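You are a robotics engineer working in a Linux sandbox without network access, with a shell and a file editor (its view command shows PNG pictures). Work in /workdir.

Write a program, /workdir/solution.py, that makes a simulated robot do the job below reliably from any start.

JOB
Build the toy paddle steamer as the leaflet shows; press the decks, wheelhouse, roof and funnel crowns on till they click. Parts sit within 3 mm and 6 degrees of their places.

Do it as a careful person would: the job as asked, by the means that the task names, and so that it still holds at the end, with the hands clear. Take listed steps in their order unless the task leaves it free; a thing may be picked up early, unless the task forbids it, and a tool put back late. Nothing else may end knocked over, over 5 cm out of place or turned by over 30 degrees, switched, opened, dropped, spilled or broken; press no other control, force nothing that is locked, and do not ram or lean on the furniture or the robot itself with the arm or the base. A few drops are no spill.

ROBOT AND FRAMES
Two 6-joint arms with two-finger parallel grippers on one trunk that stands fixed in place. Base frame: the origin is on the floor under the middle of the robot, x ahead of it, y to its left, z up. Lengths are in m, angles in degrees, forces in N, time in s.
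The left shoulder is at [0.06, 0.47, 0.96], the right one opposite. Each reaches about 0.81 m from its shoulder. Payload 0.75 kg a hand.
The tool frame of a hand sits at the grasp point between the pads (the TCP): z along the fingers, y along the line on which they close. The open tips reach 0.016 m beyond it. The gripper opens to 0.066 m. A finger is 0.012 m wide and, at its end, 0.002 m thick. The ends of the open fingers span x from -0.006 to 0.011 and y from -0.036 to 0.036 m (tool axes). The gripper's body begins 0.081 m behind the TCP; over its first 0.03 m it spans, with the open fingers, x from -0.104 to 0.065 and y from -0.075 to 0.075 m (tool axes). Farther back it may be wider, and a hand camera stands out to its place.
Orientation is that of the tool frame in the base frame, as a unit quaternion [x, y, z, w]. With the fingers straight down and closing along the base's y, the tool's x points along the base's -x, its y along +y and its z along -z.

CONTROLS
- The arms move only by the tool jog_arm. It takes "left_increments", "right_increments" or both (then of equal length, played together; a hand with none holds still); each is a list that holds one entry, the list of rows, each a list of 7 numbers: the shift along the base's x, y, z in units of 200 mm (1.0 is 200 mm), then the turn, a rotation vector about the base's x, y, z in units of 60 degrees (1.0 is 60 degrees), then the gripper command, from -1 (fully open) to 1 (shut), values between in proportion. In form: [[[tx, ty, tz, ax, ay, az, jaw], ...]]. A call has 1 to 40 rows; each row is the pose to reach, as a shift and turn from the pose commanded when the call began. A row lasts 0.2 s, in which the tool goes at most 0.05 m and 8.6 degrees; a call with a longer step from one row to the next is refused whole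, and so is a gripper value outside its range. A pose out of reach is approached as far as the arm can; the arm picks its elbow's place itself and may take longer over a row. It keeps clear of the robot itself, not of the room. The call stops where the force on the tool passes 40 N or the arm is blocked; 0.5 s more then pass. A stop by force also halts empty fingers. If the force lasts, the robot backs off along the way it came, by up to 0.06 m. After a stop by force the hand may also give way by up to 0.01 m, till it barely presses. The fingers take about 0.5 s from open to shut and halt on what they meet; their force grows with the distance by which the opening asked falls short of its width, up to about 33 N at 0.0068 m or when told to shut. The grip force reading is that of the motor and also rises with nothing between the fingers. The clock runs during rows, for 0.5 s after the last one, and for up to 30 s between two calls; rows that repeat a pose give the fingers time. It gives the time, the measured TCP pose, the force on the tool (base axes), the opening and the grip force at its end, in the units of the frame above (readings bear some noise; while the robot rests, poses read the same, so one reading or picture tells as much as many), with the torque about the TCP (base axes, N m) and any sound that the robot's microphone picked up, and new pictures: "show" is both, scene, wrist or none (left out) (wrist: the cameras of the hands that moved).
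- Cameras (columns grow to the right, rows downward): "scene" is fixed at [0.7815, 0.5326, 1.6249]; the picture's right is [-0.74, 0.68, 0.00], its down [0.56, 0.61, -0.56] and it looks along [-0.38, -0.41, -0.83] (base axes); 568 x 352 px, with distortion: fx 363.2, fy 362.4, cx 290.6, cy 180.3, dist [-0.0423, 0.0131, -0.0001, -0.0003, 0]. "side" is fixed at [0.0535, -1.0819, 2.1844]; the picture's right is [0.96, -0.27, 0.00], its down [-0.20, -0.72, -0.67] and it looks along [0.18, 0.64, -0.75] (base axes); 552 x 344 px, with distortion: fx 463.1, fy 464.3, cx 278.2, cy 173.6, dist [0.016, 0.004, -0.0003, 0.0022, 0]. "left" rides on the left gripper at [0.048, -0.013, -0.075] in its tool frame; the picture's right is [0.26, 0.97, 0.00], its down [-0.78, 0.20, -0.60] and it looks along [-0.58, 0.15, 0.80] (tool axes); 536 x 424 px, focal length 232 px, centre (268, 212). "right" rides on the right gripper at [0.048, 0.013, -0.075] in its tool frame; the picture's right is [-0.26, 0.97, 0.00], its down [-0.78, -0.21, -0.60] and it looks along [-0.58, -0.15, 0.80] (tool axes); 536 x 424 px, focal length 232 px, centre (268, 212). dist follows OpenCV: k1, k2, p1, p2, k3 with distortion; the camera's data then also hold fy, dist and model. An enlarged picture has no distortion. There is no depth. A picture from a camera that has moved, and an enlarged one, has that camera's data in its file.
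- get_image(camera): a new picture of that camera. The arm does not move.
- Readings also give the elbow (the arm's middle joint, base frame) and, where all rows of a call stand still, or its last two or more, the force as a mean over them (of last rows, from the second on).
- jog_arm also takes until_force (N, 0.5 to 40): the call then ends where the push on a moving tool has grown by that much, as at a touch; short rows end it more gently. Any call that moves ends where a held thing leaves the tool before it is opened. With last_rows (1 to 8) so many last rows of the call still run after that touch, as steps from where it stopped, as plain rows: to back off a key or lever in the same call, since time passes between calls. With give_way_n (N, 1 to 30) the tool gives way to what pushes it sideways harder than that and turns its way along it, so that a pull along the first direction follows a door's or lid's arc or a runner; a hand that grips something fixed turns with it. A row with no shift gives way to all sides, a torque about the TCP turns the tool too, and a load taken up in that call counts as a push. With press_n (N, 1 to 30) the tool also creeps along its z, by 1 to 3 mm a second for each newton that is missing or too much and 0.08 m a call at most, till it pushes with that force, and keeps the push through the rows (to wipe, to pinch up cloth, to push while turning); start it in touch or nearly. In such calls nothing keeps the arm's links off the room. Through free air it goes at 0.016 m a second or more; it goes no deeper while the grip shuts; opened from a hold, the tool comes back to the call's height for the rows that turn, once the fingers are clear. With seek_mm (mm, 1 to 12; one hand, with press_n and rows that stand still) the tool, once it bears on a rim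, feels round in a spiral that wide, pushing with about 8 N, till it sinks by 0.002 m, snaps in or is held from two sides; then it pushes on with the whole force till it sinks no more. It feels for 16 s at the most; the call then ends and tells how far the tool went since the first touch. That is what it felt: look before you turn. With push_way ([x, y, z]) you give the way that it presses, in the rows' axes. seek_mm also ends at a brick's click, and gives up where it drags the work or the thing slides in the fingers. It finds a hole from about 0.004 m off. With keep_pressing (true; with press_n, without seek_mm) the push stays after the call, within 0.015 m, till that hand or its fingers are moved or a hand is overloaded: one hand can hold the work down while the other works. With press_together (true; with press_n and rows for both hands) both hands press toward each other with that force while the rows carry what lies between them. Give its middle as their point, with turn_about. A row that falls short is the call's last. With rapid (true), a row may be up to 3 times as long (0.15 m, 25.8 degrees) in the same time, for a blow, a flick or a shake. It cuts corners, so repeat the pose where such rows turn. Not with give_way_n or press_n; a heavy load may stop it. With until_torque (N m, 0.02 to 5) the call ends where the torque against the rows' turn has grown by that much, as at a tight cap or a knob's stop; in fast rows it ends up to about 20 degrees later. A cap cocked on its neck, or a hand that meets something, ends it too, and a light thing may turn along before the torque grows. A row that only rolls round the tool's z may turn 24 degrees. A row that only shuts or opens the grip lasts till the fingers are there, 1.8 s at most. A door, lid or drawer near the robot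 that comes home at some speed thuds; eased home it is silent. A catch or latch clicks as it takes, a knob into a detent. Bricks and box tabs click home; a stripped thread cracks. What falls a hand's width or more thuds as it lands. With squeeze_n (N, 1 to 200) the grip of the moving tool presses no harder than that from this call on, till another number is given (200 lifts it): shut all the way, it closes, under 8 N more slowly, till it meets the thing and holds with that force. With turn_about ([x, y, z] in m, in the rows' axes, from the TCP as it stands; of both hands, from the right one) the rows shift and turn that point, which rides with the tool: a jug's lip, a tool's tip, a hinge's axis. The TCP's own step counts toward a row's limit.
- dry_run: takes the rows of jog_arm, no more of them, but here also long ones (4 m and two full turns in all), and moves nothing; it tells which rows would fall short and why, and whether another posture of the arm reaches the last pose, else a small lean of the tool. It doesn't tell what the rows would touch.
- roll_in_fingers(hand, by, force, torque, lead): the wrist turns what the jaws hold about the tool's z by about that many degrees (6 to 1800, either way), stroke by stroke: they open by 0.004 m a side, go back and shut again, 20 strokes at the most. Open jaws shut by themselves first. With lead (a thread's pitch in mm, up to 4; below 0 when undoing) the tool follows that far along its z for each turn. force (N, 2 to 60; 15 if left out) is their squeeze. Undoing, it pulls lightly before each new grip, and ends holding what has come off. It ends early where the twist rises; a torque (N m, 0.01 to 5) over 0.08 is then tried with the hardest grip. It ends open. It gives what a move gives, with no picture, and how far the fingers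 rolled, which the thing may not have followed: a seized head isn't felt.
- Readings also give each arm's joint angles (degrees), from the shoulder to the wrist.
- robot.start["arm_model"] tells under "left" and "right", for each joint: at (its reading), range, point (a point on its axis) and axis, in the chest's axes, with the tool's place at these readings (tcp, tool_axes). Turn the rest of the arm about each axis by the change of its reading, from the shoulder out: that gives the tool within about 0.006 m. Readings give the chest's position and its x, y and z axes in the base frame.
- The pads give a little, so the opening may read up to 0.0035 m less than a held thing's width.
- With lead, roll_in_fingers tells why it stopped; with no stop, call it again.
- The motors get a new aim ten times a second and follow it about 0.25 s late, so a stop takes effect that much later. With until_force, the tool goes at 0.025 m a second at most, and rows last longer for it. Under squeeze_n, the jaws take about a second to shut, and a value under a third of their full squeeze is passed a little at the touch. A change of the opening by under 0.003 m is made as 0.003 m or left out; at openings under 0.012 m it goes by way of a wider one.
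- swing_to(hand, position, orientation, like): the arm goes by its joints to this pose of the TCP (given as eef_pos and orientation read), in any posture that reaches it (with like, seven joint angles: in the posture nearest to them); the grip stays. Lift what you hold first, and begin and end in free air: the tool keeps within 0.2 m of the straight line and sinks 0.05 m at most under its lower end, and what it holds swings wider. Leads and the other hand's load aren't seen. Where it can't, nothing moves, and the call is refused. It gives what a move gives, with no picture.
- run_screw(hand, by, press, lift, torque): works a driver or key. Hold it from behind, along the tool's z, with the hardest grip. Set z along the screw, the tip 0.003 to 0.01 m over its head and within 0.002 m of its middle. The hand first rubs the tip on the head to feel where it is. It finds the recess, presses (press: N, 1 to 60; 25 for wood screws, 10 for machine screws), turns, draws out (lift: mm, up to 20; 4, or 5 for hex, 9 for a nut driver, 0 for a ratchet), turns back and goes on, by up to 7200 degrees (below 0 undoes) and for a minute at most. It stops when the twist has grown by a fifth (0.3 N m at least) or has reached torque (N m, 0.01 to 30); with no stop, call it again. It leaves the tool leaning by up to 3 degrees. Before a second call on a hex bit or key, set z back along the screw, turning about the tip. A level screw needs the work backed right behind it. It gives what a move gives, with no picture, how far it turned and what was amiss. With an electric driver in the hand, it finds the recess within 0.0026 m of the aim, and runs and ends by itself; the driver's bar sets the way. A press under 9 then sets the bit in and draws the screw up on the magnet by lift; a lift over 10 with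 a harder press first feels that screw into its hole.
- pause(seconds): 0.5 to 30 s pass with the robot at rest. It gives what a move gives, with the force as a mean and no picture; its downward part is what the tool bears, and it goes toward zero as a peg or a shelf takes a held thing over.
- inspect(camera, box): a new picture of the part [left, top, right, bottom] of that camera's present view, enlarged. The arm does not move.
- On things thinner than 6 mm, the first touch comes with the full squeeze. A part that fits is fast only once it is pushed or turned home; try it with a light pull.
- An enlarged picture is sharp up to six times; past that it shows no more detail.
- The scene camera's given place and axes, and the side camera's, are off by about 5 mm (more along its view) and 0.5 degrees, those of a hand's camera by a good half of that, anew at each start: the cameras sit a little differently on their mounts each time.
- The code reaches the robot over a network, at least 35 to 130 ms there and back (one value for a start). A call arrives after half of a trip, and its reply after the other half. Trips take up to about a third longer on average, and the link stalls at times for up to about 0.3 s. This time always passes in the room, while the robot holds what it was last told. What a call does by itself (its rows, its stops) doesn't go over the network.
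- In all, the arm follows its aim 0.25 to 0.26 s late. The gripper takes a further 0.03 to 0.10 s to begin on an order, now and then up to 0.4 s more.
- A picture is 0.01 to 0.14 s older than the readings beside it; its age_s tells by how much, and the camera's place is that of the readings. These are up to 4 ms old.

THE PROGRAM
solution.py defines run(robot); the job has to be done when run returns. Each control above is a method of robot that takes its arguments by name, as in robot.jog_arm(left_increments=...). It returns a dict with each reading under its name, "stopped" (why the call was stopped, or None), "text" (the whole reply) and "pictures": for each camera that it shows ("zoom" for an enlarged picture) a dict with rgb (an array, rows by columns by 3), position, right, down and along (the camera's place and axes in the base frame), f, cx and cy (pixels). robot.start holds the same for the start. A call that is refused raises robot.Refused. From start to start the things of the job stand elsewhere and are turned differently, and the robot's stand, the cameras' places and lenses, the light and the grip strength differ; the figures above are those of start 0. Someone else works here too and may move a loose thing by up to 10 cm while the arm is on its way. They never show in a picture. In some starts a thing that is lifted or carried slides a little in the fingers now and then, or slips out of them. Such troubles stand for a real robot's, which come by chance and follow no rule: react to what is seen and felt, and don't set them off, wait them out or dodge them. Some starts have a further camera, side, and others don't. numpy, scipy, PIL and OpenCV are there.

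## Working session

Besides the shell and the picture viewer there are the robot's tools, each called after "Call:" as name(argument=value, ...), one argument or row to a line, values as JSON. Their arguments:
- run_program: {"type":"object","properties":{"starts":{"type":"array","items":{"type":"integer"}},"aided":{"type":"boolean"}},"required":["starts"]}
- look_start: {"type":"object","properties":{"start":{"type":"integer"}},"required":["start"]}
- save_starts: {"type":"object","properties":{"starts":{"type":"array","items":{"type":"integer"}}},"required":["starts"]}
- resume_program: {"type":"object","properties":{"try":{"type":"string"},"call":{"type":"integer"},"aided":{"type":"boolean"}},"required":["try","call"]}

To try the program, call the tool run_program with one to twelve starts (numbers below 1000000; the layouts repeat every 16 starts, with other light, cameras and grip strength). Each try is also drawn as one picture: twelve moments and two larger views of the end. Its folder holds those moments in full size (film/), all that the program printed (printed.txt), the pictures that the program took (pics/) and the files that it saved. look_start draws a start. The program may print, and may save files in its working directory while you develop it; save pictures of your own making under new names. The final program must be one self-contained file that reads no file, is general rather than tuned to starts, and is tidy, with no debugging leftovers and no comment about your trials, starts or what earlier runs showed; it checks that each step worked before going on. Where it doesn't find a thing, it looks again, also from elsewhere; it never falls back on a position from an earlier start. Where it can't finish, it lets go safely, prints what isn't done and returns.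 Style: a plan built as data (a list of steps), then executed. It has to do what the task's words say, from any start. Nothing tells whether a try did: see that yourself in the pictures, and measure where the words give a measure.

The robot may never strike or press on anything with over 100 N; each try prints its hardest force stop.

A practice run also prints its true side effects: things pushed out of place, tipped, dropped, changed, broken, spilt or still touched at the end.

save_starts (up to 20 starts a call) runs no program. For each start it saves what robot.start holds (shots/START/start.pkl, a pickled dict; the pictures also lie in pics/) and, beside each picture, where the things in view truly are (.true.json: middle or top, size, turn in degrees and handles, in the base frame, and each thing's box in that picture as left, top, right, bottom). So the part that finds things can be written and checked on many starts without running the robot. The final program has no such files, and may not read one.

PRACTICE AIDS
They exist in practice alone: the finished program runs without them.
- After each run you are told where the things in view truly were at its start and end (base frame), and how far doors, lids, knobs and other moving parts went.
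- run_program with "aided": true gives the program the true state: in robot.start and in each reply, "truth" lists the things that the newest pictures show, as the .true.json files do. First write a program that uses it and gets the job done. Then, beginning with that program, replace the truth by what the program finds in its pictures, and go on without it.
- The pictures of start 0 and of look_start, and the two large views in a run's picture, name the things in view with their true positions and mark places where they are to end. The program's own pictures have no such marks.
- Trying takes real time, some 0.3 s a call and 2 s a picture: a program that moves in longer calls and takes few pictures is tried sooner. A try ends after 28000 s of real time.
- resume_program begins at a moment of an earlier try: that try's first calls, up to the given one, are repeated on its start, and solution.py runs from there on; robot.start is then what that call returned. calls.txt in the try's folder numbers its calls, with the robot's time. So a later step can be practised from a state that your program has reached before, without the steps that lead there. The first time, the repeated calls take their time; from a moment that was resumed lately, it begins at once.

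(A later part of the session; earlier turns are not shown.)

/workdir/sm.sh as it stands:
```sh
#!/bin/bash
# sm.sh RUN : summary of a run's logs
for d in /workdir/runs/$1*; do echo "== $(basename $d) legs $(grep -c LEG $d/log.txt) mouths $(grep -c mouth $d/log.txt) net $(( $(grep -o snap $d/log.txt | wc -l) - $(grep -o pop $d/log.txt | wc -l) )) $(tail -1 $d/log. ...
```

```bash
cd /workdir && cat src/j_work.py
```

```text
from i_look import *


# ---------------------------------------------------------------- picking and placing

SHOVE = spread(5, 5, 0, 0, 0, 4)                    # how a thing may have been pushed on the table
TUMBLE = spread(4, 4, 4, 8, 8, 8)                   # and how, if it doesn't stand flat on it
SEATED = spread(0.2, 0.2, 0.2, 0.2, 0.2, 0.3)       # how a fitted part may sit in its seat
PRESSES = (8, 15, 22, 28, 33, 38)                   # the forces that are tried in turn (N)
NUDGES = ((0, 0), (0, 0), (1, 0), (-1, 0), (0, 1), (0, -1))     # where to aim in turn if a part jams (mm)
# How far past the walls the leading corner aims (mm) and how the part is pitched and rolled (degrees), by stage.
TUCKING = ((-3, -3, 6, 7), (-3, 1.5, 6, 7), (-3, 2.5, 6, 2), (-3, 4.5, 6, 2),
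           (1.5, 1, 6, 0), (3.5, 1, 0.7, 0), (6, 1, 0.7, 0))
RACK_SEATS = [Step('rack', MAST, 'rack', at(z=4), 14),
              *(Step('rack', PILLAR, 'rack', at(45 * k, -44, 10.7), 7.3) for k in range(4))]


def slip(thing, arm, along, pitch):
    """The covariance of a held part's sliding down (mm) and turning (degrees) between the pads."""
    down = np.r_[arm.tool.pose[2, :3] * along * MM, 0, 0, 0]
    at_pads = spread(along / 3, along / 8, along / 3, pitch / 3, pitch, pitch / 3) + np.outer(down, down)
    about = lever(thing.local[:3, 3] - PINCH)
    return about @ at_pads @ about.T


@dataclass
class Sight:
    view: View
    shows_part: bool        # where it was thought to be
    allows_base: bool       # false if the view shows that its carrier is gone


class Handler(Lookout):
    """A bench whose arms take parts and set them down."""

    def base_of(self, carrier):
        """The thing on the table that a carrier is or belongs to; None for the table."""
        return None if carrier is self.table else carrier if carrier.parent is self.table else self.fitted['hull']

    def look(self, arm, thing, carrier, points):
        """Measure a part and what bears it or is to bear it, in a view of these points (None: the whole view)."""
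        view, base = self.photograph(arm, points), self.base_of(carrier)
        base_quality = self.measure(view, base, SHOVE) if base else None
        if base and carrier is not base:
            self.measure(view, carrier)
        flat = not base and abs(thing.pose[2, 2]) > math.cos(3 * DEG) and thing.bottom < self.floor + 2 * MM
        slack = slip(thing, arm, 4, 8) if thing is arm.load else SHOVE if flat else TUMBLE
        quality = self.measure(view, thing, None if points is None else slack) or 0
        self.looked(view)  # DEV
        return Sight(view, quality > GOOD_FIT, base_quality is None or base_quality > GOOD_FIT)

    def look_at(self, arm, thing, widely=False):
        return self.look(arm, thing, thing.parent, np.vstack(thing.corners + SWAY[:, None] * widely))

    def approach(self, arm, aim, height, tolerance):
        """Lower the tool to `aim(height)`, correcting its sideways miss on the last bit of the way (mm)."""
        for extra, leeway in ((2, 1), (0.7, 1), (0, 1), (0, 1), (0, 2), (0, 3), (0, 3)):
            arm.slide(aim(height + extra))
            miss = (carry(arm.tool.pose, PINCH) - carry(aim(height), PINCH)) / MM
            self.note('  approach', round(height), extra, miss.round(1), 'TOUCH' * arm.touching)  # DEV
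            if arm.touching or max(length(miss[:2]), abs(miss[2]) / 2) < leeway * tolerance:
                break
        if length(miss) > 4.5:
            arm.blocked.append(aim(0))
            raise Mishap('the hand cannot get to its place')

    def reach_for(self, errand):
        """Bring the fingers down to a part, watching it on the way."""
        arm, thing, expected = errand.arm, errand.thing, errand.thing.pose
        top = max(thing.top - carry(errand.source(0), PINCH)[2], 0) / MM
        arm.gap = max(errand.gaps[0], 20 * MM)
        self.travel(arm, errand.source(top + 30))
        arm.gap = errand.gaps[0]
        for heights in ((), (top + 7,), (top + 1, 0)):
            for height in heights:
                self.approach(arm, errand.source, height, 1.5 if height else 0.8)
            sight = self.look_at(arm, thing, widely=not heights)
            turned = length(twist_between(expected, thing.pose)[3:]) > 14 * DEG
            if turned or not heights and mistaken(self, sight.view, thing):
                raise Mishap(f'the {thing.kind.name} lies another way round')
            if not sight.shows_part:
                raise Mishap(f'the {thing.kind.name} is not where it was', thing)

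    def tow(self, tow):
        arm, thing = tow.arm, tow.thing
        self.reach_for(tow)
        thing.put(self.table, inverse(self.table.pose) @ tow.result, level_spread(6, 6))
        arm.slide(shifted(arm.tool.pose, tow.pull), 0.03)
        arm.slide(at(z=30) @ shifted(arm.tool.pose, -5 * MM * unit(tow.pull)))
        if not self.look_at(arm, thing, widely=True).shows_part:
            raise Mishap(f'the {thing.kind.name} did not follow the fingers', thing)

    def pick(self, leg):
        arm, thing = leg.arm, leg.thing
        self.reach_for(leg)
        arm.grip(0)
        self.note('grip', arm.opening / MM, leg.width / MM)  # DEV
        if abs(arm.opening - leg.width + MM) > 2.8 * MM:
            arm.grip(min(max(leg.gaps[0], arm.opening + 6 * MM), WIDEST))
            raise Mishap(f'the fingers did not close on the {thing.kind.name}', thing)
        thing.attach(arm.tool)
        squaring = twist_between(at(), frame(-PINCH) @ inverse(leg.grasp) @ inverse(thing.base) @ frame(PINCH))
        thing.base = nudged(frame(PINCH), squaring * (0, 1, 0, 1, 0, 1)) @ frame(-PINCH) @ thing.base
        skid = np.r_[np.cross(Y, arm.tool.pose[2, :3]) * leg.width / 2 * length(squaring[3::2]), 0, 0, 0]
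        thing.loosen(slip(thing, arm, 0.7, 2) + spread(0.6, 0.6, 0.3, 1, 0, 1) + np.outer(skid, skid))
        arm.load = thing

    def check_load(self, arm, carrier, points=()):
        """Measure the held part, in a view that takes in these points too (None: the whole view)."""
        thing = arm.load
        thing.loosen(slip(thing, arm, 0.3, 0.5))
        sight = self.look(arm, thing, carrier, None if points is None else np.vstack([thing.corners, *points]))
        if not sight.shows_part and not self.look(arm, thing, carrier, thing.corners).shows_part:
            lost = None if sight.allows_base else self.base_of(carrier)
            raise Mishap(f'the {thing.kind.name} has shifted in the fingers', lost)
        return sight

    def bring(self, leg):
        """Lift the held part and take it to above its seat; where it hides that, look from beside it first."""
        def sighted(aside):
            self.travel(arm, shifted(leg.target(leg.step.depth + 25), aside * MM * abeam))
            return not base or self.check_load(arm, leg.carrier, None).allows_base

        arm, base = leg.arm, self.base_of(leg.carrier)
        abeam = leg.carrier.pose[:3, 1] * np.sign(carry(inverse(leg.carrier.pose), SHOULDERS[arm.side])[1])
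        arm.slide(at(z=25) @ arm.tool.pose, 0.06)
        self.check_load(arm, self.table)
        self.note('inhand', (twist_between(leg.grasp, inverse(leg.thing.local)) / np.repeat([MM, DEG], 3)).round(1))  # DEV
        if base and leg.thing.kind in (MAIN_DECK, UPPER_DECK) or not sighted(0):
            if not sighted(65):
                raise Mishap(f'the {base.kind.name} is not where it was', base)
            sighted(0)

    def align(self, leg):
        """Lower the held part to just above the mouth of its seat, watching both."""
        for height, tolerance in ((11, 2), (5, 1.2)):
            self.approach(leg.arm, leg.target, leg.step.depth + height, tolerance)
            self.check_load(leg.arm, leg.carrier, carry(leg.carrier.pose @ leg.step.seat, leg.thing.shape.corners))
        self.approach(leg.arm, leg.target, leg.step.depth + 1.5, 0.6 if leg.step.depth else 2)
        self.note('mouth', leg.miss.round(1))  # DEV

    def tuck(self, leg):
        """Dip one corner of the held part into its seat, draw it up against the walls and level the part."""
        def offsets(corner):
            x, y, _ = np.sign(corner)
            for ahead, aside, pitch, roll in TUCKING:
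                tilt = turn(Y * x * pitch * DEG) @ turn(-X * y * roll * DEG)
                yield at(x * ahead, y * aside) @ frame(corner, tilt) @ frame(-corner)

        corners = carry(leg.step.seat, leg.thing.shape.solids[0].body.outlines[0])
        choice = np.array([list(offsets(corner)) for corner in corners if abs(corner[1]) > corners[:, 1].max() - MM])
        tools = replace(leg, offset=choice).target(leg.step.depth)
        costs = strain(leg.arm, tools) + self.relief(leg.thing).crowding(tools, leg.width)
        stages = leg.offset @ choice[costs.clip(max=99).sum(1).argmin()]
        self.note('tuck', costs.sum(1).round(1))  # DEV
        self.align(replace(leg, offset=stages[0]))
        for leg.offset in stages:
            leg.arm.slide(leg.target(leg.step.depth / 2), 0.04, free=False)
            self.state(leg.arm, 'tucked', twist_between(leg.target(leg.step.depth / 2), leg.arm.tool.pose) / np.repeat([MM, DEG], 3))  # DEV
        leg.offset = at(*leg.miss[:2])
        leg.carrier.loosen(SHOVE)

    def insert(self, leg):
        """Lower the held part into its seat and press on it; tells whether it went in."""
        def press(force):
            arm.press(force)
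            self.state(arm, 'push %d' % force, leg.miss)  # DEV

        arm, step, start = leg.arm, leg.step, max(leg.miss[2], leg.step.drop)
        arm.sounds.clear()
        for height in np.linspace(start, step.drop, 2 + int((start - step.drop) / 4.6))[1:]:
            arm.slide(leg.target(height), 0.03, free=False)
            if step.drop and step.depth:
                self.check_load(arm, leg.carrier)
            self.state(arm, 'down %.1f' % height, leg.miss)  # DEV
            for force in (8, 13) if step.depth else ():
                if leg.miss[2] > height + 2.5 and force < step.force:
                    press(force)
            if step.depth and leg.miss[2] > max(height + 2.5, step.depth - 2.2):
                return False
        if step.drop or not step.depth:
            return True
        for force in (force for force in PRESSES if force < step.force):
            press(force)
            if arm.clicked or force > 8 and (leg.miss[2] > 3.3 if step.click else leg.miss[2] < force / 12):
                break
        press(3)
        stubborn = step.click and force == PRESSES[-1] and not arm.sounds
        return arm.clicked or leg.miss[2] < 2.6 and not stubborn

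    def tamp(self, leg):
        """Press a part till it clicks, with the fingertips on its rim."""
        def aim(height):
            return at(z=top + height) @ thing.pose @ leg.grasp

        arm, thing = leg.arm, leg.thing
        top = (thing.top - carry(thing.pose @ leg.grasp, finger_points(0))[:, 2].min()) / MM
        arm.grip(leg.width - 5.2 * MM)
        for _ in range(3):
            self.approach(arm, aim, 8, 1.5)
            self.look_at(arm, thing)
            self.approach(arm, aim, 1.5, 0.6)
            arm.sounds.clear()
            arm.slide(aim(-1), free=False)
            for force in (*PRESSES, 3):
                if force == 3 or not arm.clicked and arm.tool.pose[2, 3] > aim(-3)[2, 3]:
                    arm.press(force)
                    self.state(arm, 'tamp %d' % force, (arm.tool.pose - aim(0))[:3, 3] / MM)  # DEV
            arm.slide(aim(16), 0.06)
            if arm.clicked:
                return
        raise Mishap(f'the {thing.kind.name} does not click')

    def release(self, leg):
        """Leave the held part at its seat and draw the fingers up."""
        arm, thing, seat = leg.arm, leg.thing, leg.step.seat @ inverse(leg.twin)
        if leg.step.depth:
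            self.belief.absorb(leg.carrier, thing, seat, np.diag([1, 1, 0, 0, 0, 0]) / (0.7 * MM) ** 2)
        thing.put(leg.carrier, seat, spread(0.7, 0.7, 1.5, 1.5, 1.5, 3) if leg.step.depth else level_spread(2, 3))
        arm.load = None
        arm.grip(leg.gaps[1])
        arm.slide(at(z=25) @ arm.tool.pose, 0.06)

    def place(self, leg):
        """Set the held part into its seat, aiming anew where it jams, and check the result."""
        arm, thing, step, carrier = leg.arm, leg.thing, leg.step, leg.carrier
        for attempt, nudge in enumerate(NUDGES):
            leg.offset = at(*nudge)
            if attempt or not leg.engaged:
                self.bring(leg)
                (self.tuck if step.tucked else self.align)(leg)
            went_in = self.insert(leg)
            if step.depth:
                self.base_of(carrier).loosen(SHOVE / 9)
            if went_in:
                break
        else:
            raise Mishap(f'the {thing.kind.name} does not go in', self.base_of(carrier))
        self.release(leg)
        if step.click and not arm.clicked:
            self.tamp(leg)
        self.check_seat(leg)

    def check_seat(self, leg):
        """Make sure by sight that a part sits where it was to go."""
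        thing, step = leg.thing, leg.step
        sight = self.look_at(leg.arm, thing)
        turned = turn_vector((inverse(step.seat) @ thing.local @ leg.twin)[:3, :3]) / DEG
        self.note('PLACED', step.name, thing.kind.name, leg.miss.round(1), turned.round(1))  # DEV
        if not sight.shows_part and not step.click:
            raise Mishap(f'the {thing.kind.name} is not where it was put', thing)
        if step.depth:
            askew = length(turned[:2]) > 5 or thing.kind.symmetry == 1 and abs(turned[2]) > 3.5
            if (length(leg.miss[:2]) > 2.5 or leg.miss[2] > 2.5 or askew) and not step.click:
                raise Mishap(f'the {thing.kind.name} is not in its seat')
            thing.put(leg.carrier, step.seat, SEATED)


# ---------------------------------------------------------------- building

class Defeat(Exception):
    """The job cannot be finished."""


class Builder(Handler):
    def __init__(self, robot):
        super().__init__(robot)
        self.site = None
        self.way_back = None
        self.whim = 0

    def stops(self, choice, final):
        return [(step, self.fitted[step.onto].pose @ step.seat, cost, final) for step, cost in choice.items()]

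    def layovers(self, thing, ups):
        """Where a part could be put for a while, and what each place costs."""
        taken = [other.corners for other in self.things if other is not thing]
        if thing.kind is not HULL:
            taken.append(carry(self.site, HULL.shape.corners * (1.15, 1.5, 1)))
        choice = resting_places(self, thing, ups, taken)
        for step in RACK_SEATS if 'rack' in self.fitted else ():
            place = (self.fitted['rack'].pose @ step.seat)[:2, 3]
            vacant = all(length(other.corners[:, :2] - place).min() > 15 * MM for other in self.loose)
            if step.kind is thing.kind and vacant:
                choice[step] = 2
        return choice

    def next_leg(self, thing, step):
        """The next pick and place on a part's way to its seat, if there is one."""
        relief, goal = self.relief(thing), self.stops({step: 0}, True)
        leg = first_leg(self, relief, thing, goal)
        for ups, dearest in (((thing.kind.up,), 4 * HANDLING), (thing.kind.rests, np.inf)):
            if not leg or leg.cost > dearest:
                leg = first_leg(self, relief, thing, goal + self.stops(self.layovers(thing, ups), False))
        return leg

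    def leg_aside(self, thing, other):
        """A pick and place that takes a part out of another's way, if there is one."""
        berth = (self.site @ BERTHS[next(step.name for step in PLAN if step.kind is thing.kind)])[:3, 3]
        for ups in ((thing.kind.up,), thing.kind.rests):
            choice = self.layovers(thing, ups)
            for step, pose, _, _ in self.stops(choice, True):
                onward = min(stretch(arm, pose[:3, 3]) + stretch(arm, berth) for arm in self.arms)
                choice[step] += min(4 * HANDLING, onward)
                choice[step] += 20 * hindrance(carry(pose, thing.shape.corners), other) * (other.kind is not HULL)
            if choice and (leg := first_leg(self, self.relief(thing), thing, self.stops(choice, True))):
                return leg
        return None

    def in_the_way(self, thing):
        """A loose part that lies on this one or where the boat is built."""
        for other in self.loose:
            covering = other.kind is FLAG and other.middle[2] > self.floor + 7.5 * MM
            covering = covering and (self.ground.under([other.corners]) & self.ground.under([thing.corners])).any()
            crowding = berth_gap(self.site, other) < (0 if thing.kind is HULL else -10 * MM)
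            if other is not thing and (covering or crowding):
                yield other

    def reversal(self, leg):
        """The leg that puts a part back where it is now."""
        thing, rack = leg.thing, self.fitted.get('rack')
        racked = rack and thing.kind is not HULL and self.ground.under([rack.corners])[self.ground.cells(thing.middle)]
        onto, depth = ('rack', 14) if racked else ('table', 0)
        step = Step(onto, thing.kind, onto, inverse(self.fitted[onto].pose) @ thing.pose, depth, drop=1)
        return replace(leg, step=step, carrier=self.fitted[onto], twin=at(), gaps=leg.gaps[::-1])

    def next_errand(self, step):
        """What to do next toward a step: clear the way, carry the part, pull it within reach or make room for that."""
        parts = [thing for thing in self.of_kind(step.kind) if thing not in self.fitted.values()]
        if not parts or HULL in self.missing:
            raise Mishap(f'no {(HULL if parts else step.kind).name} is to be seen')
        part = parts[0]
        errand = (cheapest(self.leg_aside(other, part) for other in self.in_the_way(part))
                  or cheapest(self.next_leg(thing, step) for thing in parts)
                  or cheapest(tows(self, part))
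                  or cheapest(self.leg_aside(other, part) for other in blocker(self, part)))
        if not errand:
            raise Mishap(f'the {step.kind.name} cannot be reached', part)
        return errand

    def advance(self, step):
        """Run one errand toward a step; tells whether that completed it."""
        if 'hull' in self.fitted:
            self.site = self.fitted['hull'].pose
        leg = self.next_errand(step)
        self.noted_leg(leg)  # DEV
        if isinstance(leg, Tow):
            self.tow(leg)
            return False
        self.way_back = self.reversal(leg)
        self.pick(leg)
        self.place(leg)
        if leg.step is step:
            self.fitted[step.name] = leg.thing
            if step.kind is not HULL:
                self.fitted['hull'].take_aboard(leg.thing)
        return leg.step is step

    def perform(self, step):
        """Work at a step until it is done, choosing grasps the more freely the more went wrong."""
        self.whim, trouble = 0, f'the {step.name} could not be brought to its seat'
        for arm in self.arms:
            arm.blocked.clear()
        for _ in range(16):
            try:
                if self.advance(step):
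                    return
            except Mishap as mishap:
                self.note('MISHAP', mishap.args[0])  # DEV
                self.whim, trouble = self.whim + 0.5, mishap.args[0]
                self.recover(*mishap.args[1:])
        raise Defeat(trouble)

    def recover(self, lost=None):
        """After a mishap, put down what is held and find again what went astray."""
        self.astray = [lost] if lost else []
        for arm in self.arms:
            if arm.load and arm.opening > self.way_back.width / 2:
                with contextlib.suppress(Mishap):
                    self.place(self.way_back)
            if arm.load:
                self.astray.append(arm.load)
                self.let_go(arm)
        for thing in self.astray:
            self.forget(thing)
        with contextlib.suppress(Mishap):
            self.hunt(self.astray[0].middle if self.astray else self.site[:3, 3])
        self.astray = []

    def let_go(self, arm):
        """Lower whatever is still in the fingers to where it came from, and open them."""
        leg = self.way_back
        with contextlib.suppress(Mishap):
            if arm.opening > MM:
                origin = at(z=3) @ self.fitted[leg.step.onto].pose @ leg.step.seat @ leg.reach
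                self.travel(arm, origin)
                arm.slide(origin, 0.03, free=False)
        arm.load.attach(self.table)
        arm.load = None
        arm.grip(leg.gaps[1])

    def site_hull(self):
        if HULL in self.missing:
            raise Defeat('no hull is to be seen')
        hull = self.of_kind(HULL)[0]
        self.site = building_site(self, hull)
        if np.allclose(self.site, hull.pose):
            self.fitted['hull'] = hull
        else:
            self.perform(Step('hull', HULL, 'table', inverse(self.table.pose) @ self.site, 0))

    def retire(self):
        """Put down what is still held and take both hands clear."""
        for arm in self.arms:
            with contextlib.suppress(Mishap):
                if arm.load:
                    self.let_go(arm)
                self.park(arm)


def run(robot, Builder=Builder):
    builder = Builder(robot)
    try:
        builder.take_stock()
        builder.site_hull()
        for step in PLAN:
            if step.name in builder.fitted: continue  # DEV
            builder.perform(step)
    except (Defeat, Mishap, robot.Refused) as reason:
        undone = ', '.join(step.name for step in PLAN if step.name not in builder.fitted)
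        print(f'Stopped: {reason.args[0]}. Not done: {undone}.')
    finally:
        builder.retire()
```

```bash
cd /workdir && cat src/i_look.py
```

```text
from h_plan import *


# ---------------------------------------------------------------- getting about and taking stock

# Places to look from with the left hand (x, y, lean); the right hand has their mirror images.
NEAR_STATIONS = [(0.30, 0.04, 0), (0.27, 0.20, 0), (0.27, 0.36, 0), (0.36, 0.50, 0), (0.38, 0.28, 0)]
FAR_STATIONS = [(0.44, 0.06, 15), (0.52, 0.20, 10), (0.50, 0.36, 0)]
LOOKING_HEIGHT = 0.96
PARKING = (0.3, 0.4, 1.0)
WRIST = -Z * LINKS[5, 0]
SWAY = 12 * MM * np.array([X, -X, Y, -Y])
CRUISING = 62 * MM                              # how high an empty hand passes over the table at least
PROGRESS = np.linspace(-0.2, 1.2, 85)           # along a route, which dwells at both of its ends
LEDGES = tuple(range(0, 112, 4))                # heights at which a fallen part may lie (mm)


def stance(arm, x, y, z, lean=0):
    """A pose with the fingers about downward, mirrored for the right arm."""
    side = np.sign(SHOULDERS[arm.side][1])
    return frame((x, side * y, z), turn(-Z * side * 15 * DEG) @ turn(Y * (180 - lean) * DEG))


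class Lookout(Bench):
    """A bench whose arms move clear of things and look for them."""

    def __init__(self, robot):
        super().__init__(robot)
        self.fitted = {'table': self.table}
        self.parked = set()
        self.astray = []
        self.random = np.random.default_rng(0)

    @property
    def loose(self):
        return [thing for thing in self.things if thing.kind not in (HULL, RACK) and thing not in self.fitted.values()]

    @property
    def missing(self):
        return [kind for kind in dict.fromkeys(KIT) if len(self.of_kind(kind)) < KIT.count(kind)]

    def relief(self, *without):
        things = {*self.things, *self.astray, *self.fitted.values()} - {self.table, *without}
        return Relief([(thing.shape, thing.pose) for thing in things], self.ground, self.floor)

    def forget(self, thing):
        self.things = [other for other in self.things if other not in [thing] + thing.riders]

    def detour(self, arm, poses):
        """The poses of a direct route, raised over the things and drawn back from the stands on the way."""
        hand = [HAND_BODY, finger_points(round(max(arm.gap, arm.opening) / MM))]
        hand = np.concatenate(hand + [carry(arm.load.local, skin_points(arm.load.shape))] if arm.load else hand)
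        relief, midway = self.relief(arm.load), 1 - 5 * abs(PROGRESS - PROGRESS.clip(0, 1))
        least = 0 if arm.load else CRUISING * np.minimum(length(poses[:, :3, 3] - poses[-1, :3, 3]) / 0.03, 1)
        for retreat in (0, 20, 45, 80, 130):
            path = shifted(poses, np.outer(midway, -retreat * MM * self.ground.stands[:3, 0]))
            points = carry_all(path, hand)
            room = [relief.headroom(points + sway) - 12 * MM for sway in SWAY]
            need = path[:, 2, 3] - np.min(room + [points[..., 2].min(1) - self.floor - least], 0)
            need = np.minimum(np.maximum.accumulate(need), np.maximum.accumulate(need[::-1])[::-1])
            path[:, 2, 3] = np.maximum(path[:, 2, 3], ndimage.maximum_filter1d(need, 9))
            if self.ground.stand_gap(carry_all(path[midway > 0.99], hand), self.floor).min() > 25 * MM:
                break
        return path

    def route(self, arm, goal):
        """Joint angles that lead up, across and down to the goal, or to the nearest safe place above it."""
        start, end, shares = arm.pose_at(arm.angles), arm.angles_for(goal), PROGRESS.clip(0, 1)[:, None]
        if np.isnan(end).any():
            raise Mishap('a place is out of reach')
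        rotations = np.array([arm.pose_at(angles)[:3, :3] for angles in arm.angles + shares * (end - arm.angles)])
        poses = frame((1 - shares) * carry(start, WRIST) + shares * carry(goal, WRIST) - rotations @ WRIST, rotations)
        poses = self.detour(arm, poses) if self.ground else poses
        wrists = carry_all(poses, WRIST[None])[:, 0] - arm.shoulder.pose[:3, 3]
        poses = shifted(poses, -unit(wrists) * (length(wrists)[:, None] - 0.598).clip(0))
        return arm.angles_for(np.r_[shifted(start, np.linspace(0 * Z, poses[0, :3, 3] - start[:3, 3], 8)), poses])

    def park(self, arm):
        if arm not in self.parked:
            arm.follow(self.route(arm, stance(arm, *PARKING)))
            self.parked.add(arm)

    def travel(self, arm, goal):
        self.park(self.arms[arm is self.arms[0]])
        self.parked.discard(arm)
        arm.follow(self.route(arm, goal))

    def panorama(self, arm, pose):
        """A wide view from this pose, or from farther off the stands, sharpened where it shows things far away."""
        while self.ground and self.ground.stand_gap(carry(pose, HAND_BODY), self.floor).min() < 45 * MM:
            pose = at(x=-10) @ pose
        self.travel(arm, pose)
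        if arm.gap < WIDEST:
            arm.grip(WIDEST)
        whole = self.robot.get_image(camera=arm.side)['pictures'][arm.side]
        tiles = [(box, self.robot.inspect(camera=arm.side, box=box)['pictures']['zoom'])
                 for box in ([20, 0, 288, 212], [248, 0, 516, 212])]
        if arm not in self.wood:
            self.wood[arm] = wood_colour(whole)
        view = View(sharpened(whole, tiles), self.wood[arm], arm)
        self.measure_fingers(view)
        return view

    def adopt_base(self, clues, poses, known, covariance, least):
        """Adopt the hull or the rack at one of these poses; if it was `known` before, it stays the same thing."""
        poses = np.reshape(poses + ([known.pose] if known else []), (-1, 4, 4))
        found = adopt(self, clues, poses, covariance, least)
        if found and known:
            known.put(self.table, self.things.pop().local, level_spread(1.5, 1))
            self.things += [known] + known.riders
        return known or found

    def find_rack(self, views):
        """The rack is as wooden as the table, so it is found from the mast and the ring on it."""
        clues, poses = [Clues(view, RACK, self.things) for view in views], []
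        for mast, ring in zip(self.of_kind(MAST), self.of_kind(RING)):
            x, y = ring.local[:2, 3] - mast.local[:2, 3]
            poses.append(self.table.pose @ at(*mast.local[:2, 3] / MM, yaw=math.atan2(y, x) / DEG))
        if rack := self.adopt_base(clues, poses, self.fitted.get('rack'), level_spread(3, 2), 0):
            self.fitted['rack'] = rack

    def find_boat(self, views):
        """Find the hull with all that is fitted to it so far."""
        known = self.fitted.get('hull')
        kind = Kind('boat', known.whole, 'red') if known else HULL
        clues = [Clues(view, kind, self.things) for view in views]
        found = [pair for clue in clues for pair in search([clue], self.ground, self.floor, (HULL.up,), (0,))[:1]]
        poses = [double for _, pose in sorted(found, key=lambda pair: -pair[0])[:4] for double in HULL.doubles(pose)]
        self.adopt_base(clues, poses, known, level_spread(15, 5), GOOD_FIT)

    def find_parts(self, kind, views, ups, lifts, tilt, least):
        """Look in the views for the missing parts of a kind, resting within `tilt` degrees of these ways up."""
        clues = [Clues(view, kind, self.things) for view in views]
        found = search(clues, self.ground, self.floor, ups, lifts, tilt)
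        found = [(merit, double) for merit, pose in found if merit > 0.15
                 for double in kind.doubles(pose) if ups is kind.rests or double[2, :3] @ pose[2, :3] > 0.9]
        doubt = spread(4, 4, 0.1 + tilt / 4, tilt, tilt, max(tilt, 5))
        while found and kind in self.missing:
            poses = np.array([pose for _, pose in found])
            middles = carry_all(poses, kind.shape.middle[None])[:, 0]
            rivals = length(middles - middles[0]) < (2 if lifts is LEDGES else 0.6) * kind.shape.radius
            adopt(self, clues, poses[rivals], doubt, max(least, 1 - found[0][0]))
            found = list(itertools.compress(found, ~rivals))

    def review(self, views, least):
        """Forget the boat and the loose parts if they are not where they were, and find what is missing.

        A part is taken to lie flat if that fits with the quality `least`.
        """
        for thing in [hull for hull in self.of_kind(HULL) if 'hull' in self.fitted] + self.loose:
            near = [view for view in views if length(view.camera[:3, 3] - thing.middle) < 0.4]
            qualities = [quality for view in near if (quality := self.measure(view, thing)) is not None]
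            if len(qualities) > 1 and max(qualities) < GOOD_FIT:
                self.note('GONE', thing.kind.name, qualities)  # DEV
                self.forget(thing)
        for kind in self.missing:
            if kind is HULL:
                self.find_boat(views)
            elif kind is RACK:
                self.find_rack(views)
            else:
                tilt = 12 if kind is WHEEL else 3 if any(kind.lifts) else 0.05
                self.find_parts(kind, views, (kind.up,), kind.lifts, tilt, least)
        for lifts, tilt, quality in (((0,), 1, least), (LEDGES, 12, GOOD_FIT)):
            for kind in self.missing:
                if kind not in (HULL, RACK):
                    self.find_parts(kind, views, kind.rests, lifts, tilt, quality)

    def take_stock(self):
        """Look over the whole table with both hands and find the kit."""
        views = []
        for arms, stations in ((self.arms[::-1], NEAR_STATIONS), (self.arms, FAR_STATIONS)):
            for arm, (x, y, lean) in itertools.product(arms, stations):
                views.append(self.panorama(arm, stance(arm, x, y, LOOKING_HEIGHT, lean)))
            self.ground = Ground(views, self.things, self.floor)
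        self.find_boat(views)
        self.ground = Ground(views, self.things, self.floor)
        self.review(views, GOOD_FIT)
        self.ground = Ground(views, self.things, self.floor)
        self.note('stock', [kind.name for kind in self.missing], self.floor)  # DEV
        views.clear()
        if self.missing:
            self.hunt(np.array([0.45, 0.3, 0]))

    def viewpoints(self, arm, near, dx, dy):
        """Two groups of poses to look from, set off by (dx, dy): those around a point, and the others."""
        middle = np.array([near[0] + dx / 2, near[1] * np.sign(SHOULDERS[arm.side][1]) + dy])
        close = np.array([[stance(arm, x, y, self.floor + 0.13, lean) for lean in (0, 15, 30)]
                          for x, y in middle + ((0, 0.07), (-0.05, 0), (0, -0.07))])
        close = [poses[strains.argmin()] for poses, strains in zip(close, strain(arm, close)) if strains.min() < 9]
        far = [stance(arm, x + dx, y + dy, LOOKING_HEIGHT - 0.02, lean) for x, y, lean in NEAR_STATIONS + FAR_STATIONS]
        far = [pose for pose in far if not np.isnan(arm.angles_for(pose)).any()]
        far.sort(key=lambda pose: length((pose[:3, 3] + 0.05 * X - near)[:2]))
        return close + far[:2], far[2:]

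    def hunt(self, near):
        """Look from new places, first from close around a point, until nothing is missing."""
        views, (dx, dy) = [], self.random.uniform(-0.025, 0.025, 2)
        for arm in sorted(self.arms, key=lambda arm: stretch(arm, near)):
            for group in self.viewpoints(arm, near, dx, dy):
                views += [self.panorama(arm, pose) for pose in group]
                self.review(views, 0.7)
                self.note('hunt', [kind.name for kind in self.missing])  # DEV
                if not self.missing:
                    return
```

```bash
cd /workdir && cat sol.sh && M=8 ./sol.sh && cat solution.py; df -h /workdir | tail -1
```

```text
#!/bin/bash
# [M=mishaps] [U=step] sol.sh -> whole run ; sol.sh FOLDER N -> resume from snapshot
printf "import sys; sys.path.insert(0,'/workdir')\nimport x2\nx2.OPT.update(mishaps=${M:-5},until='$U')\n" > /workdir/solution.py
if [ -z "$1" ]; then echo "run=x2.run" >> /workdir/solution.py
else echo "def run(robot): x2.resume(robot,'$1',$2)" >> /workdir/solution.py; fi
import sys; sys.path.insert(0,'/workdir')
import x2
x2.OPT.update(mishaps=8,until='')
run=x2.run
/dev/vda        252G   36G   46G  44% /
```

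Call:
run_program(
  starts=[124,120,123,125,126],
)

```text
start 124: the program ran to its end; ended at 1041 s after 862 calls; force stops 0; side effects: none; picture: runs/066_start124/film.png
truly, at the start (base frame, m): boat hull middle [0.53, 0.02, 0.764], turned -88.0 degrees; ballast bar middle [0.361, 0.063, 0.747], turned -9.0 degrees; clockwork motor middle [0.612, -0.029, 0.75], turned 118.0 degrees; paddle wheel middle [0.425, -0.055, 0.764], turned -101.0 degrees; deck pillar middle [0.395, 0.188, 0.76], turned 163.0 degrees; deck pillar middle [0.468, 0.429, 0.76], turned 79.0 degrees; deck pillar middle [0.332, 0.272, 0.76], turned 97.0 degrees; deck pillar middle [0.3, 0.115, 0.76], turned 150.0 degrees; boat funnel middle [0.405, -0.264, 0.762], turned -115.0 degrees; boat funnel middle [0.603, -0.393, 0.762], turned -75.0 degrees; boat saloon middle [0.482, 0.357, 0.753], turned -92.0 degrees; boat mast middle [0.413, 0.358, 0.791], turned -87.0 degrees; boat flag middle [0.499, 0.22, 0.749], turned -147.0 degrees; life ring middle [0.42, 0.228, 0.769], turned -87.0 degrees; main deck middle [0.563, 0.295, 0.749], turned -90.0 degrees; funnel crown middle [0.603, -0.151, 0.747], turned 105.0 degrees
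truly, at the end (base frame, m): boat hull middle [0.391, -0.012, 0.764], turned 129.0 degrees; ballast bar middle [0.37, 0.014, 0.751], turned -51.0 degrees; clockwork motor middle [0.426, -0.055, 0.754], turned -51.0 degrees; paddle wheel middle [0.469, -0.109, 0.768], turned -51.0 degrees; deck pillar middle [0.375, 0.039, 0.789], turned 65.0 degrees; deck pillar middle [0.345, 0.015, 0.789], turned -160.0 degrees; deck pillar middle [0.419, -0.077, 0.789], turned 169.0 degrees; boat funnel middle [0.42, -0.048, 0.832], turned 144.0 degrees; boat funnel middle [0.399, -0.022, 0.832], turned 75.0 degrees; boat saloon middle [0.397, -0.019, 0.789], turned -51.0 degrees; boat mast middle [0.333, 0.06, 0.809], turned 107.0 degrees; boat flag middle [0.341, 0.051, 0.847], turned 129.0 degrees; life ring middle [0.317, 0.08, 0.78], turned 138.0 degrees; main deck middle [0.394, -0.015, 0.777], turned 129.0 degrees; funnel crown middle [0.399, -0.022, 0.853], turned -149.0 degrees; funnel crown middle [0.42, -0.048, 0.853], turned -175.0 degrees

start 120: the program ran to its end; ended at 902 s after 783 calls; force stops 0; side effects: none; picture: runs/066_start120/film.png
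truly, at the start (base frame, m): boat hull middle [0.503, -0.08, 0.755], turned -85.0 degrees; ballast bar middle [0.339, 0.041, 0.738], turned 92.0 degrees; clockwork motor middle [0.365, -0.225, 0.741], turned 170.0 degrees; paddle wheel middle [0.398, -0.07, 0.755], turned -71.0 degrees; deck pillar middle [0.325, 0.316, 0.751], turned 150.0 degrees; deck pillar middle [0.464, 0.113, 0.751], turned -101.0 degrees; deck pillar middle [0.304, 0.096, 0.751], turned 12.0 degrees; deck pillar middle [0.38, 0.074, 0.751], turned 89.0 degrees; boat funnel middle [0.44, -0.378, 0.753], turned -77.0 degrees; boat funnel middle [0.376, -0.166, 0.753], turned 161.0 degrees; boat saloon middle [0.463, 0.282, 0.744], turned 87.0 degrees; boat mast middle [0.406, 0.287, 0.782], turned -90.0 degrees; boat flag middle [0.578, 0.078, 0.74], turned -72.0 degrees; life ring middle [0.407, 0.157, 0.76], turned -90.0 degrees; main deck middle [0.542, 0.22, 0.74], turned -96.0 degrees; funnel crown middle [0.372, -0.34, 0.738], turned 56.0 degrees
truly, at the end (base frame, m): boat hull middle [0.386, -0.041, 0.755], turned 139.0 degrees; ballast bar middle [0.362, -0.02, 0.742], turned -41.0 degrees; clockwork motor middle [0.428, -0.078, 0.745], turned -42.0 degrees; paddle wheel middle [0.478, -0.123, 0.759], turned -41.0 degrees; deck pillar middle [0.361, 0.006, 0.78], turned -99.0 degrees; deck pillar middle [0.336, -0.022, 0.78], turned -111.0 degrees; deck pillar middle [0.425, -0.101, 0.78], turned 56.0 degrees; deck pillar middle [0.45, -0.072, 0.78], turned 154.0 degrees; boat funnel middle [0.395, -0.049, 0.823], turned -108.0 degrees; boat funnel middle [0.421, -0.072, 0.823], turned -73.0 degrees; boat saloon middle [0.393, -0.047, 0.78], turned -41.0 degrees; boat mast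 middle [0.317, 0.02, 0.8], turned 116.0 degrees; boat flag middle [0.326, 0.012, 0.838], turned 140.0 degrees; life ring middle [0.297, 0.037, 0.771], turned -131.0 degrees; main deck middle [0.389, -0.044, 0.768], turned 139.0 degrees; funnel crown middle [0.421, -0.072, 0.844], turned -15.0 degrees

start 123: the program ran to its end; ended at 1015 s after 873 calls; force stops 0; side effects: none; picture: runs/066_start123/film.png
truly, at the start (base frame, m): boat hull middle [0.573, -0.141, 0.761], turned -91.0 degrees; ballast bar middle [0.358, 0.297, 0.744], turned 97.0 degrees; clockwork motor middle [0.572, 0.111, 0.747], turned -113.0 degrees; paddle wheel middle [0.452, -0.108, 0.761], turned -75.0 degrees; deck pillar middle [0.574, 0.362, 0.757], turned -39.0 degrees; deck pillar middle [0.361, 0.063, 0.757], turned -161.0 degrees; deck pillar middle [0.486, 0.014, 0.757], turned 179.0 degrees; deck pillar middle [0.477, 0.115, 0.757], turned -115.0 degrees; boat funnel middle [0.386, -0.234, 0.759], turned -21.0 degrees; boat funnel middle [0.471, -0.193, 0.759], turned 172.0 degrees; boat saloon middle [0.527, 0.274, 0.75], turned -99.0 degrees; boat mast middle [0.459, 0.306, 0.788], turned -93.0 degrees; boat flag middle [0.413, 0.393, 0.746], turned 163.0 degrees; life ring middle [0.452, 0.177, 0.766], turned -93.0 degrees; main deck middle [0.606, 0.254, 0.746], turned -89.0 degrees; funnel crown middle [0.361, -0.18, 0.744], turned 124.0 degrees
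truly, at the end (base frame, m): boat hull middle [0.389, 0.017, 0.761], turned 109.0 degrees; ballast bar middle [0.378, 0.048, 0.748], turned 109.0 degrees; clockwork motor middle [0.407, -0.036, 0.751], turned -71.0 degrees; paddle wheel middle [0.429, -0.099, 0.765], turned -71.0 degrees; deck pillar middle [0.429, -0.042, 0.786], turned -40.0 degrees; deck pillar middle [0.393, -0.054, 0.786], turned 148.0 degrees; deck pillar middle [0.355, 0.058, 0.786], turned 142.0 degrees; deck pillar middle [0.391, 0.07, 0.786], turned -64.0 degrees; boat funnel middle [0.403, -0.027, 0.828], turned -135.0 degrees; boat funnel middle [0.393, 0.005, 0.828], turned 175.0 degrees; boat saloon middle [0.392, 0.008, 0.786], turned -71.0 degrees; boat mast middle [0.359, 0.105, 0.806], turned 7.0 degrees; boat flag middle [0.363, 0.093, 0.844], turned 109.0 degrees; life ring middle [0.351, 0.13, 0.777], turned -177.0 degrees; main deck middle [0.39, 0.013, 0.774], turned 109.0 degrees; funnel crown middle [0.403, -0.027, 0.85], turned -96.0 degrees

start 125: the program ran to its end; ended at 910 s after 823 calls; force stops 0; side effects: none; picture: runs/066_start125/film.png
truly, at the start (base frame, m): boat hull middle [0.501, -0.041, 0.76], turned -95.0 degrees; ballast bar middle [0.349, 0.065, 0.743], turned 177.0 degrees; clockwork motor middle [0.38, -0.008, 0.746], turned -86.0 degrees; paddle wheel middle [0.321, -0.075, 0.759], turned -96.0 degrees; deck pillar middle [0.326, 0.33, 0.756], turned 174.0 degrees; deck pillar middle [0.335, 0.255, 0.756], turned -107.0 degrees; deck pillar middle [0.459, 0.17, 0.756], turned 22.0 degrees; deck pillar middle [0.396, 0.385, 0.756], turned 109.0 degrees; boat funnel middle [0.324, -0.246, 0.758], turned 170.0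 degrees; boat funnel middle [0.326, -0.021, 0.758], turned 121.0 degrees; boat saloon middle [0.488, 0.255, 0.749], turned -90.0 degrees; boat mast middle [0.421, 0.298, 0.787], turned -96.0 degrees; boat flag middle [0.3, 0.199, 0.745], turned -106.0 degrees; life ring middle [0.408, 0.168, 0.765], turned -96.0 degrees; main deck middle [0.56, 0.244, 0.744], turned -93.0 degrees; funnel crown middle [0.3, -0.34, 0.742], turned -56.0 degrees
truly, at the end (base frame, m): boat hull middle [0.404, 0.056, 0.76], turned 6.0 degrees; ballast bar middle [0.436, 0.06, 0.747], turned 6.0 degrees; clockwork motor middle [0.348, 0.05, 0.75], turned 6.0 degrees; paddle wheel middle [0.28, 0.043, 0.763], turned -174.0 degrees; deck pillar middle [0.45, 0.08, 0.785], turned -36.0 degrees; deck pillar middle [0.454, 0.042, 0.785], turned -173.0 degrees; boat funnel middle [0.357, 0.051, 0.827], turned 61.0 degrees; boat funnel middle [0.391, 0.054, 0.827], turned 107.0 degrees; boat saloon middle [0.394, 0.055, 0.785], turned -174.0 degrees; boat mast middle [0.495, 0.066, 0.805], turned -5.0 degrees; boat flag middle [0.482, 0.065, 0.843], turned 6.0 degrees; life ring middle [0.521, 0.069, 0.776], turned 27.0 degrees; main deck middle [0.399, 0.055, 0.772], turned 6.0 degrees; funnel crown middle [0.391, 0.054, 0.849], turned -171.0 degrees; funnel crown middle [0.357, 0.051, 0.849], turned 132.0 degrees; upper deck middle [0.394, 0.055, 0.808], turned 7.0 degrees

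start 126: the program ran to its end; ended at 956 s after 838 calls; force stops 0; side effects: none; picture: runs/066_start126/film.png
truly, at the start (base frame, m): boat hull middle [0.557, -0.167, 0.763], turned 76.0 degrees; ballast bar middle [0.431, -0.21, 0.746], turned 13.0 degrees; clockwork motor middle [0.52, 0.051, 0.749], turned -132.0 degrees; paddle wheel middle [0.392, -0.06, 0.762], turned -99.0 degrees; deck pillar middle [0.354, 0.348, 0.759], turned -90.0 degrees; deck pillar middle [0.435, 0.325, 0.759], turned -137.0 degrees; deck pillar middle [0.474, 0.35, 0.759], turned 89.0 degrees; deck pillar middle [0.376, 0.115, 0.759], turned 4.0 degrees; boat funnel middle [0.491, -0.393, 0.761], turned 72.0 degrees; boat funnel middle [0.338, -0.248, 0.761], turned -46.0 degrees; boat saloon middle [0.379, 0.045, 0.751], turned -146.0 degrees; boat mast middle [0.427, 0.296, 0.79], turned -95.0 degrees; boat flag middle [0.581, 0.286, 0.765], turned -36.0 degrees; life ring middle [0.415, 0.166, 0.768], turned -95.0 degrees; main deck middle [0.583, 0.259, 0.747], turned -94.0 degrees; funnel crown middle [0.353, -0.129, 0.745], turned 123.0 degrees
truly, at the end (base frame, m): boat hull middle [0.4, -0.022, 0.763], turned 139.0 degrees; ballast bar middle [0.376, -0.001, 0.75], turned -41.0 degrees; clockwork motor middle [0.443, -0.058, 0.753], turned 139.0 degrees; paddle wheel middle [0.495, -0.101, 0.766], turned 139.0 degrees; deck pillar middle [0.35, -0.004, 0.788], turned 3.0 degrees; deck pillar middle [0.375, 0.025, 0.788], turned -75.0 degrees; deck pillar middle [0.465, -0.052, 0.788], turned 156.0 degrees; deck pillar middle [0.44, -0.081, 0.788], turned 38.0 degrees; boat funnel middle [0.435, -0.052, 0.83], turned 26.0 degrees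; boat funnel middle [0.41, -0.03, 0.83], turned 147.0 degrees; boat saloon middle [0.407, -0.028, 0.788], turned 139.0 degrees; boat mast middle [0.33, 0.038, 0.808], turned 121.0 degrees; boat flag middle [0.34, 0.029, 0.846], turned 140.0 degrees; life ring middle [0.31, 0.055, 0.779], turned 32.0 degrees; main deck middle [0.404, -0.025, 0.775], turned 139.0 degrees; funnel crown middle [0.41, -0.03, 0.852], turned -108.0 degrees
```

```bash
cd /workdir; ./sm.sh 066 12 | cut -c1-200; cat src/c_parts.py | sed -n 120,212p
```

```text
== 066_start120 legs 23 mouths 23 net 6 [782 898s] PLACED flag flag [0.5 0.1 1.5] [-0.2  0.1  0.6]
== 066_start123 legs 27 mouths 25 net 6 [872 1011s] PLACED flag flag [ 0.4 -0.2  0.6] [ 0.3 -0.4  0.8]
[289 349s] MISHAP stopped in row 16 (left hand): the held thing left the tool; the commanded pose is now the measured one
[311 361s] GONE pillar [np.float64(0.0948395179252107), np.float64(0.16941668814773006), np.float64(0.13350000625625846), np.float
[311 361s] hunt []
[504 601s] MISHAP the pillar lies another way round
[525 616s] hunt []
== 066_start124 legs 25 mouths 23 net 6 [861 1037s] PLACED flag flag [0.5 0.2 1.2] [-0.3  0.1  0.1]
[120 147s] MISHAP the hull is not where it was
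[138 162s] GONE crown [np.float64(0.5236379222251872), np.float64(0.1694554817277443)]
[138 162s] hunt ['crown']
[162 185s] hunt []
[682 824s] MISHAP the crown is not where it was
[703 843s] hunt []
== 066_start125 legs 23 mouths 26 net 6 [822 906s] PLACED flag flag [-0.2 -0.4  0.5] [-0.3  0.9  0.9]
== 066_start126 legs 26 mouths 25 net 6 [837 952s] PLACED flag flag [0.5 0.2 1.7] [-0.3  0.4  0.2]
[221 262s] MISHAP the ballast is not where it was
[242 274s] hunt []
    def distinct(self, rotations, tolerance):
        """These rotations of the part, without those that look like an earlier one."""
        kept = np.zeros((0, 3, 3))
        for rotation in rotations:
            traces = np.einsum('aij,bij->ab', kept, rotation @ self.turns[:, :3, :3])
            if not (traces > 1 + 2 * math.cos(tolerance)).any():
                kept = np.concatenate([kept, rotation[None]])
        return kept

    def doubles(self, pose):
        """This pose and those others of about the same bulk that could be taken for it."""
        corners, middle, size = self.shape.corners, self.shape.middle, np.ptp(self.shape.corners, axis=0)
        quarters = sorted(Rotation.create_group('O').as_matrix(), key=lambda rotation: -rotation.trace())
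        quarters = [r for r in quarters if (abs(r) @ size / size).max() < 1.45 and (r[2, 2] > 0.9 or size.max() < 0.2)]
        poses = pose @ frame(middle, self.distinct(quarters, 20 * DEG)) @ frame(-middle)
        lowest = carry_all(poses, corners)[..., 2].min(1)
        return shifted(poses, np.outer(lowest[0] - lowest, Z))


ROUND = 24
HULL = Kind('hull', 'hull', 'red',
            pinches(10, 90, [19], [(x, y, abs(x - 10) / 40) for x in (-25, 10, 45) for y in (31, -31)]))
RACK = Kind('rack', 'rack', 'beech')
MOTOR = Kind('motor', 'motor', 'grey', pinches(22, 90, [10, 12.5, 15]) + pinches(44, 0, [10], cost=3), 2)
BALLAST = Kind('ballast', 'ballast', 'steel', pinches(18, 90, [7, 9, 11]) + pinches(56, 0, [7], cost=4), 2, True)
MAIN_DECK = Kind('main deck', 'main', 'cream',
                 pinches(33.4, 90, [11, 12.3, 13.6], [(-3, 0, 0), (-27, 0, 1), (17, 0, 1)]))
WHEEL = Kind('paddle wheel', 'wheel', 'orange',
             pinches(49.4, 'up', [0], [(9.2, 3.8, 0), (12, 5, 0.7)]) + pinches(5.8, None, [32.5], cost=8),
             8, True, up=(0.924, 0.383, 0))
SALOON = Kind('saloon', 'saloon', 'blue', pinches(40, 90, [13, 17], [(0, 0, 0), (20, 0, 1), (-20, 0, 1)])
              + pinches(3, 0, [17, 21], [(36.5, 0, 5), (-36.5, 0, 5)]), 2, True)
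PILLAR = Kind('pillar', 'pillar', 'pale', pinches(12.2, 90, [23, 27, 19]), ROUND, True)
UPPER_DECK = Kind('upper deck', 'upper', 'white',
                  pinches(10, None, [11, 13], [(-3, 0, 0), (-37, 0, 3)]) + pinches(31.4, 90, [10.5], [(35, 0, 3)]))
FUNNEL = Kind('funnel', 'funnel', 'yellow', pinches(19, 90, [30, 22, 36]), ROUND)
WHEELHOUSE = Kind('wheelhouse', 'house', 'teal', pinches(38, 90, [12, 17]) + pinches(28, 0, [12, 17]), 2, True)
CROWN = Kind('crown', 'crown', 'black', pinches(26, 90, [5.5, 7.5]), ROUND)
ROOF = Kind('roof', 'roof', 'red', pinches(12.2, None, [13, 15]) + pinches(44, 90, [6.5], cost=1), 2)
MAST = Kind('mast', 'mast', 'brown', pinches(11.6, 90, [58, 45]), ROUND, lifts=(4,))
RING = Kind('life ring', 'ring', 'striped', pinches(26, 90, [2.5, 4, 5]), ROUND, True, lifts=(25,))
FLAG = Kind('flag', 'flag', 'green',
            pinches(2.4, 90, [8], [(-17, 0, 0), (-21, 0, 0.6)]) + pinches(12.8, None, [8, 11], cost=4)
            + pinches(12.8, 25, [9], cost=8, shy=3.2) + pinches(12.8, -25, [9], cost=8, shy=3.2)
            + pinches(18, 'up', [9]), 1, True, lifts=(0, 8, 17.5))

# What lies on the table, in the order in which it is easiest to find.
KIT = [HULL, MAIN_DECK, WHEEL, UPPER_DECK, ROOF, FUNNEL, FUNNEL, MAST, RING, RACK, SALOON, WHEELHOUSE,
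       BALLAST, MOTOR, PILLAR, PILLAR, PILLAR, PILLAR, CROWN, CROWN, FLAG]


# ---------------------------------------------------------------- the leaflet

@dataclass(eq=False)
class Step:
    """Fit a part of some kind to an earlier one."""
    name: str
    kind: Kind
    onto: str
    seat: np.ndarray        # the part's pose on that one
    depth: float            # how far it goes in (mm)
    click: bool = False     # whether it has to be pressed home
    drop: float = 0         # how far above its seat it is let go (mm)
    force: float = 30       # the most that it is pressed with while it is held (N)
    tucked: bool = False    # whether its seat has no lead-in, so that a corner has to go first


PLAN = [
    Step('motor', MOTOR, 'hull', at(-56, 0, 4), 8),
    Step('ballast', BALLAST, 'hull', at(32, 0, 4), 8, drop=3),
    Step('main deck', MAIN_DECK, 'hull', at(-4.6, 0, 28), 8, click=True, force=40, tucked=True),
    Step('paddle wheel', WHEEL, 'hull', at(-124, 0, 27.5) @ frame(rotation=turn(X * 90 * DEG)) @ at(yaw=67.5), 11,
         drop=3, force=5),
    Step('saloon', SALOON, 'main deck', at(-5, 0, 8), 9.4),
    Step('aft port pillar', PILLAR, 'main deck', at(-64, 19, 0.7), 7.3),
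    Step('aft starboard pillar', PILLAR, 'main deck', at(-64, -19, 0.7), 7.3),
    Step('forward port pillar', PILLAR, 'main deck', at(54, 19, 0.7), 7.3),
    Step('forward starboard pillar', PILLAR, 'main deck', at(54, -19, 0.7), 7.3),
    Step('upper deck', UPPER_DECK, 'main deck', at(-5, 0, 34), 6.7, click=True, force=40),
    Step('aft funnel', FUNNEL, 'upper deck', at(-37, 0, 7), 13),
    Step('forward funnel', FUNNEL, 'upper deck', at(-3, 0, 7), 13),
    Step('wheelhouse', WHEELHOUSE, 'upper deck', at(35, 0, 7), 6, click=True, force=35),
    Step('aft crown', CROWN, 'aft funnel', at(0, 0, 37), 7, click=True),
    Step('forward crown', CROWN, 'forward funnel', at(0, 0, 37), 7, click=True),
    Step('roof', ROOF, 'wheelhouse', at(0, 0, 18), 6, click=True, force=40),
    Step('mast', MAST, 'hull', at(93, 0, 22), 14),
    Step('life ring', RING, 'hull', at(119, 0, 36), 12, drop=2),
    Step('flag', FLAG, 'mast', at(0, 0, 76), 18, drop=0.5, force=5),
]

# Where each part belongs in the hull's frame.
BERTHS = functools.reduce(lambda berths, step: berths | {step.name: berths[step.onto] @ step.seat},
                          PLAN, {'hull': at()})
```

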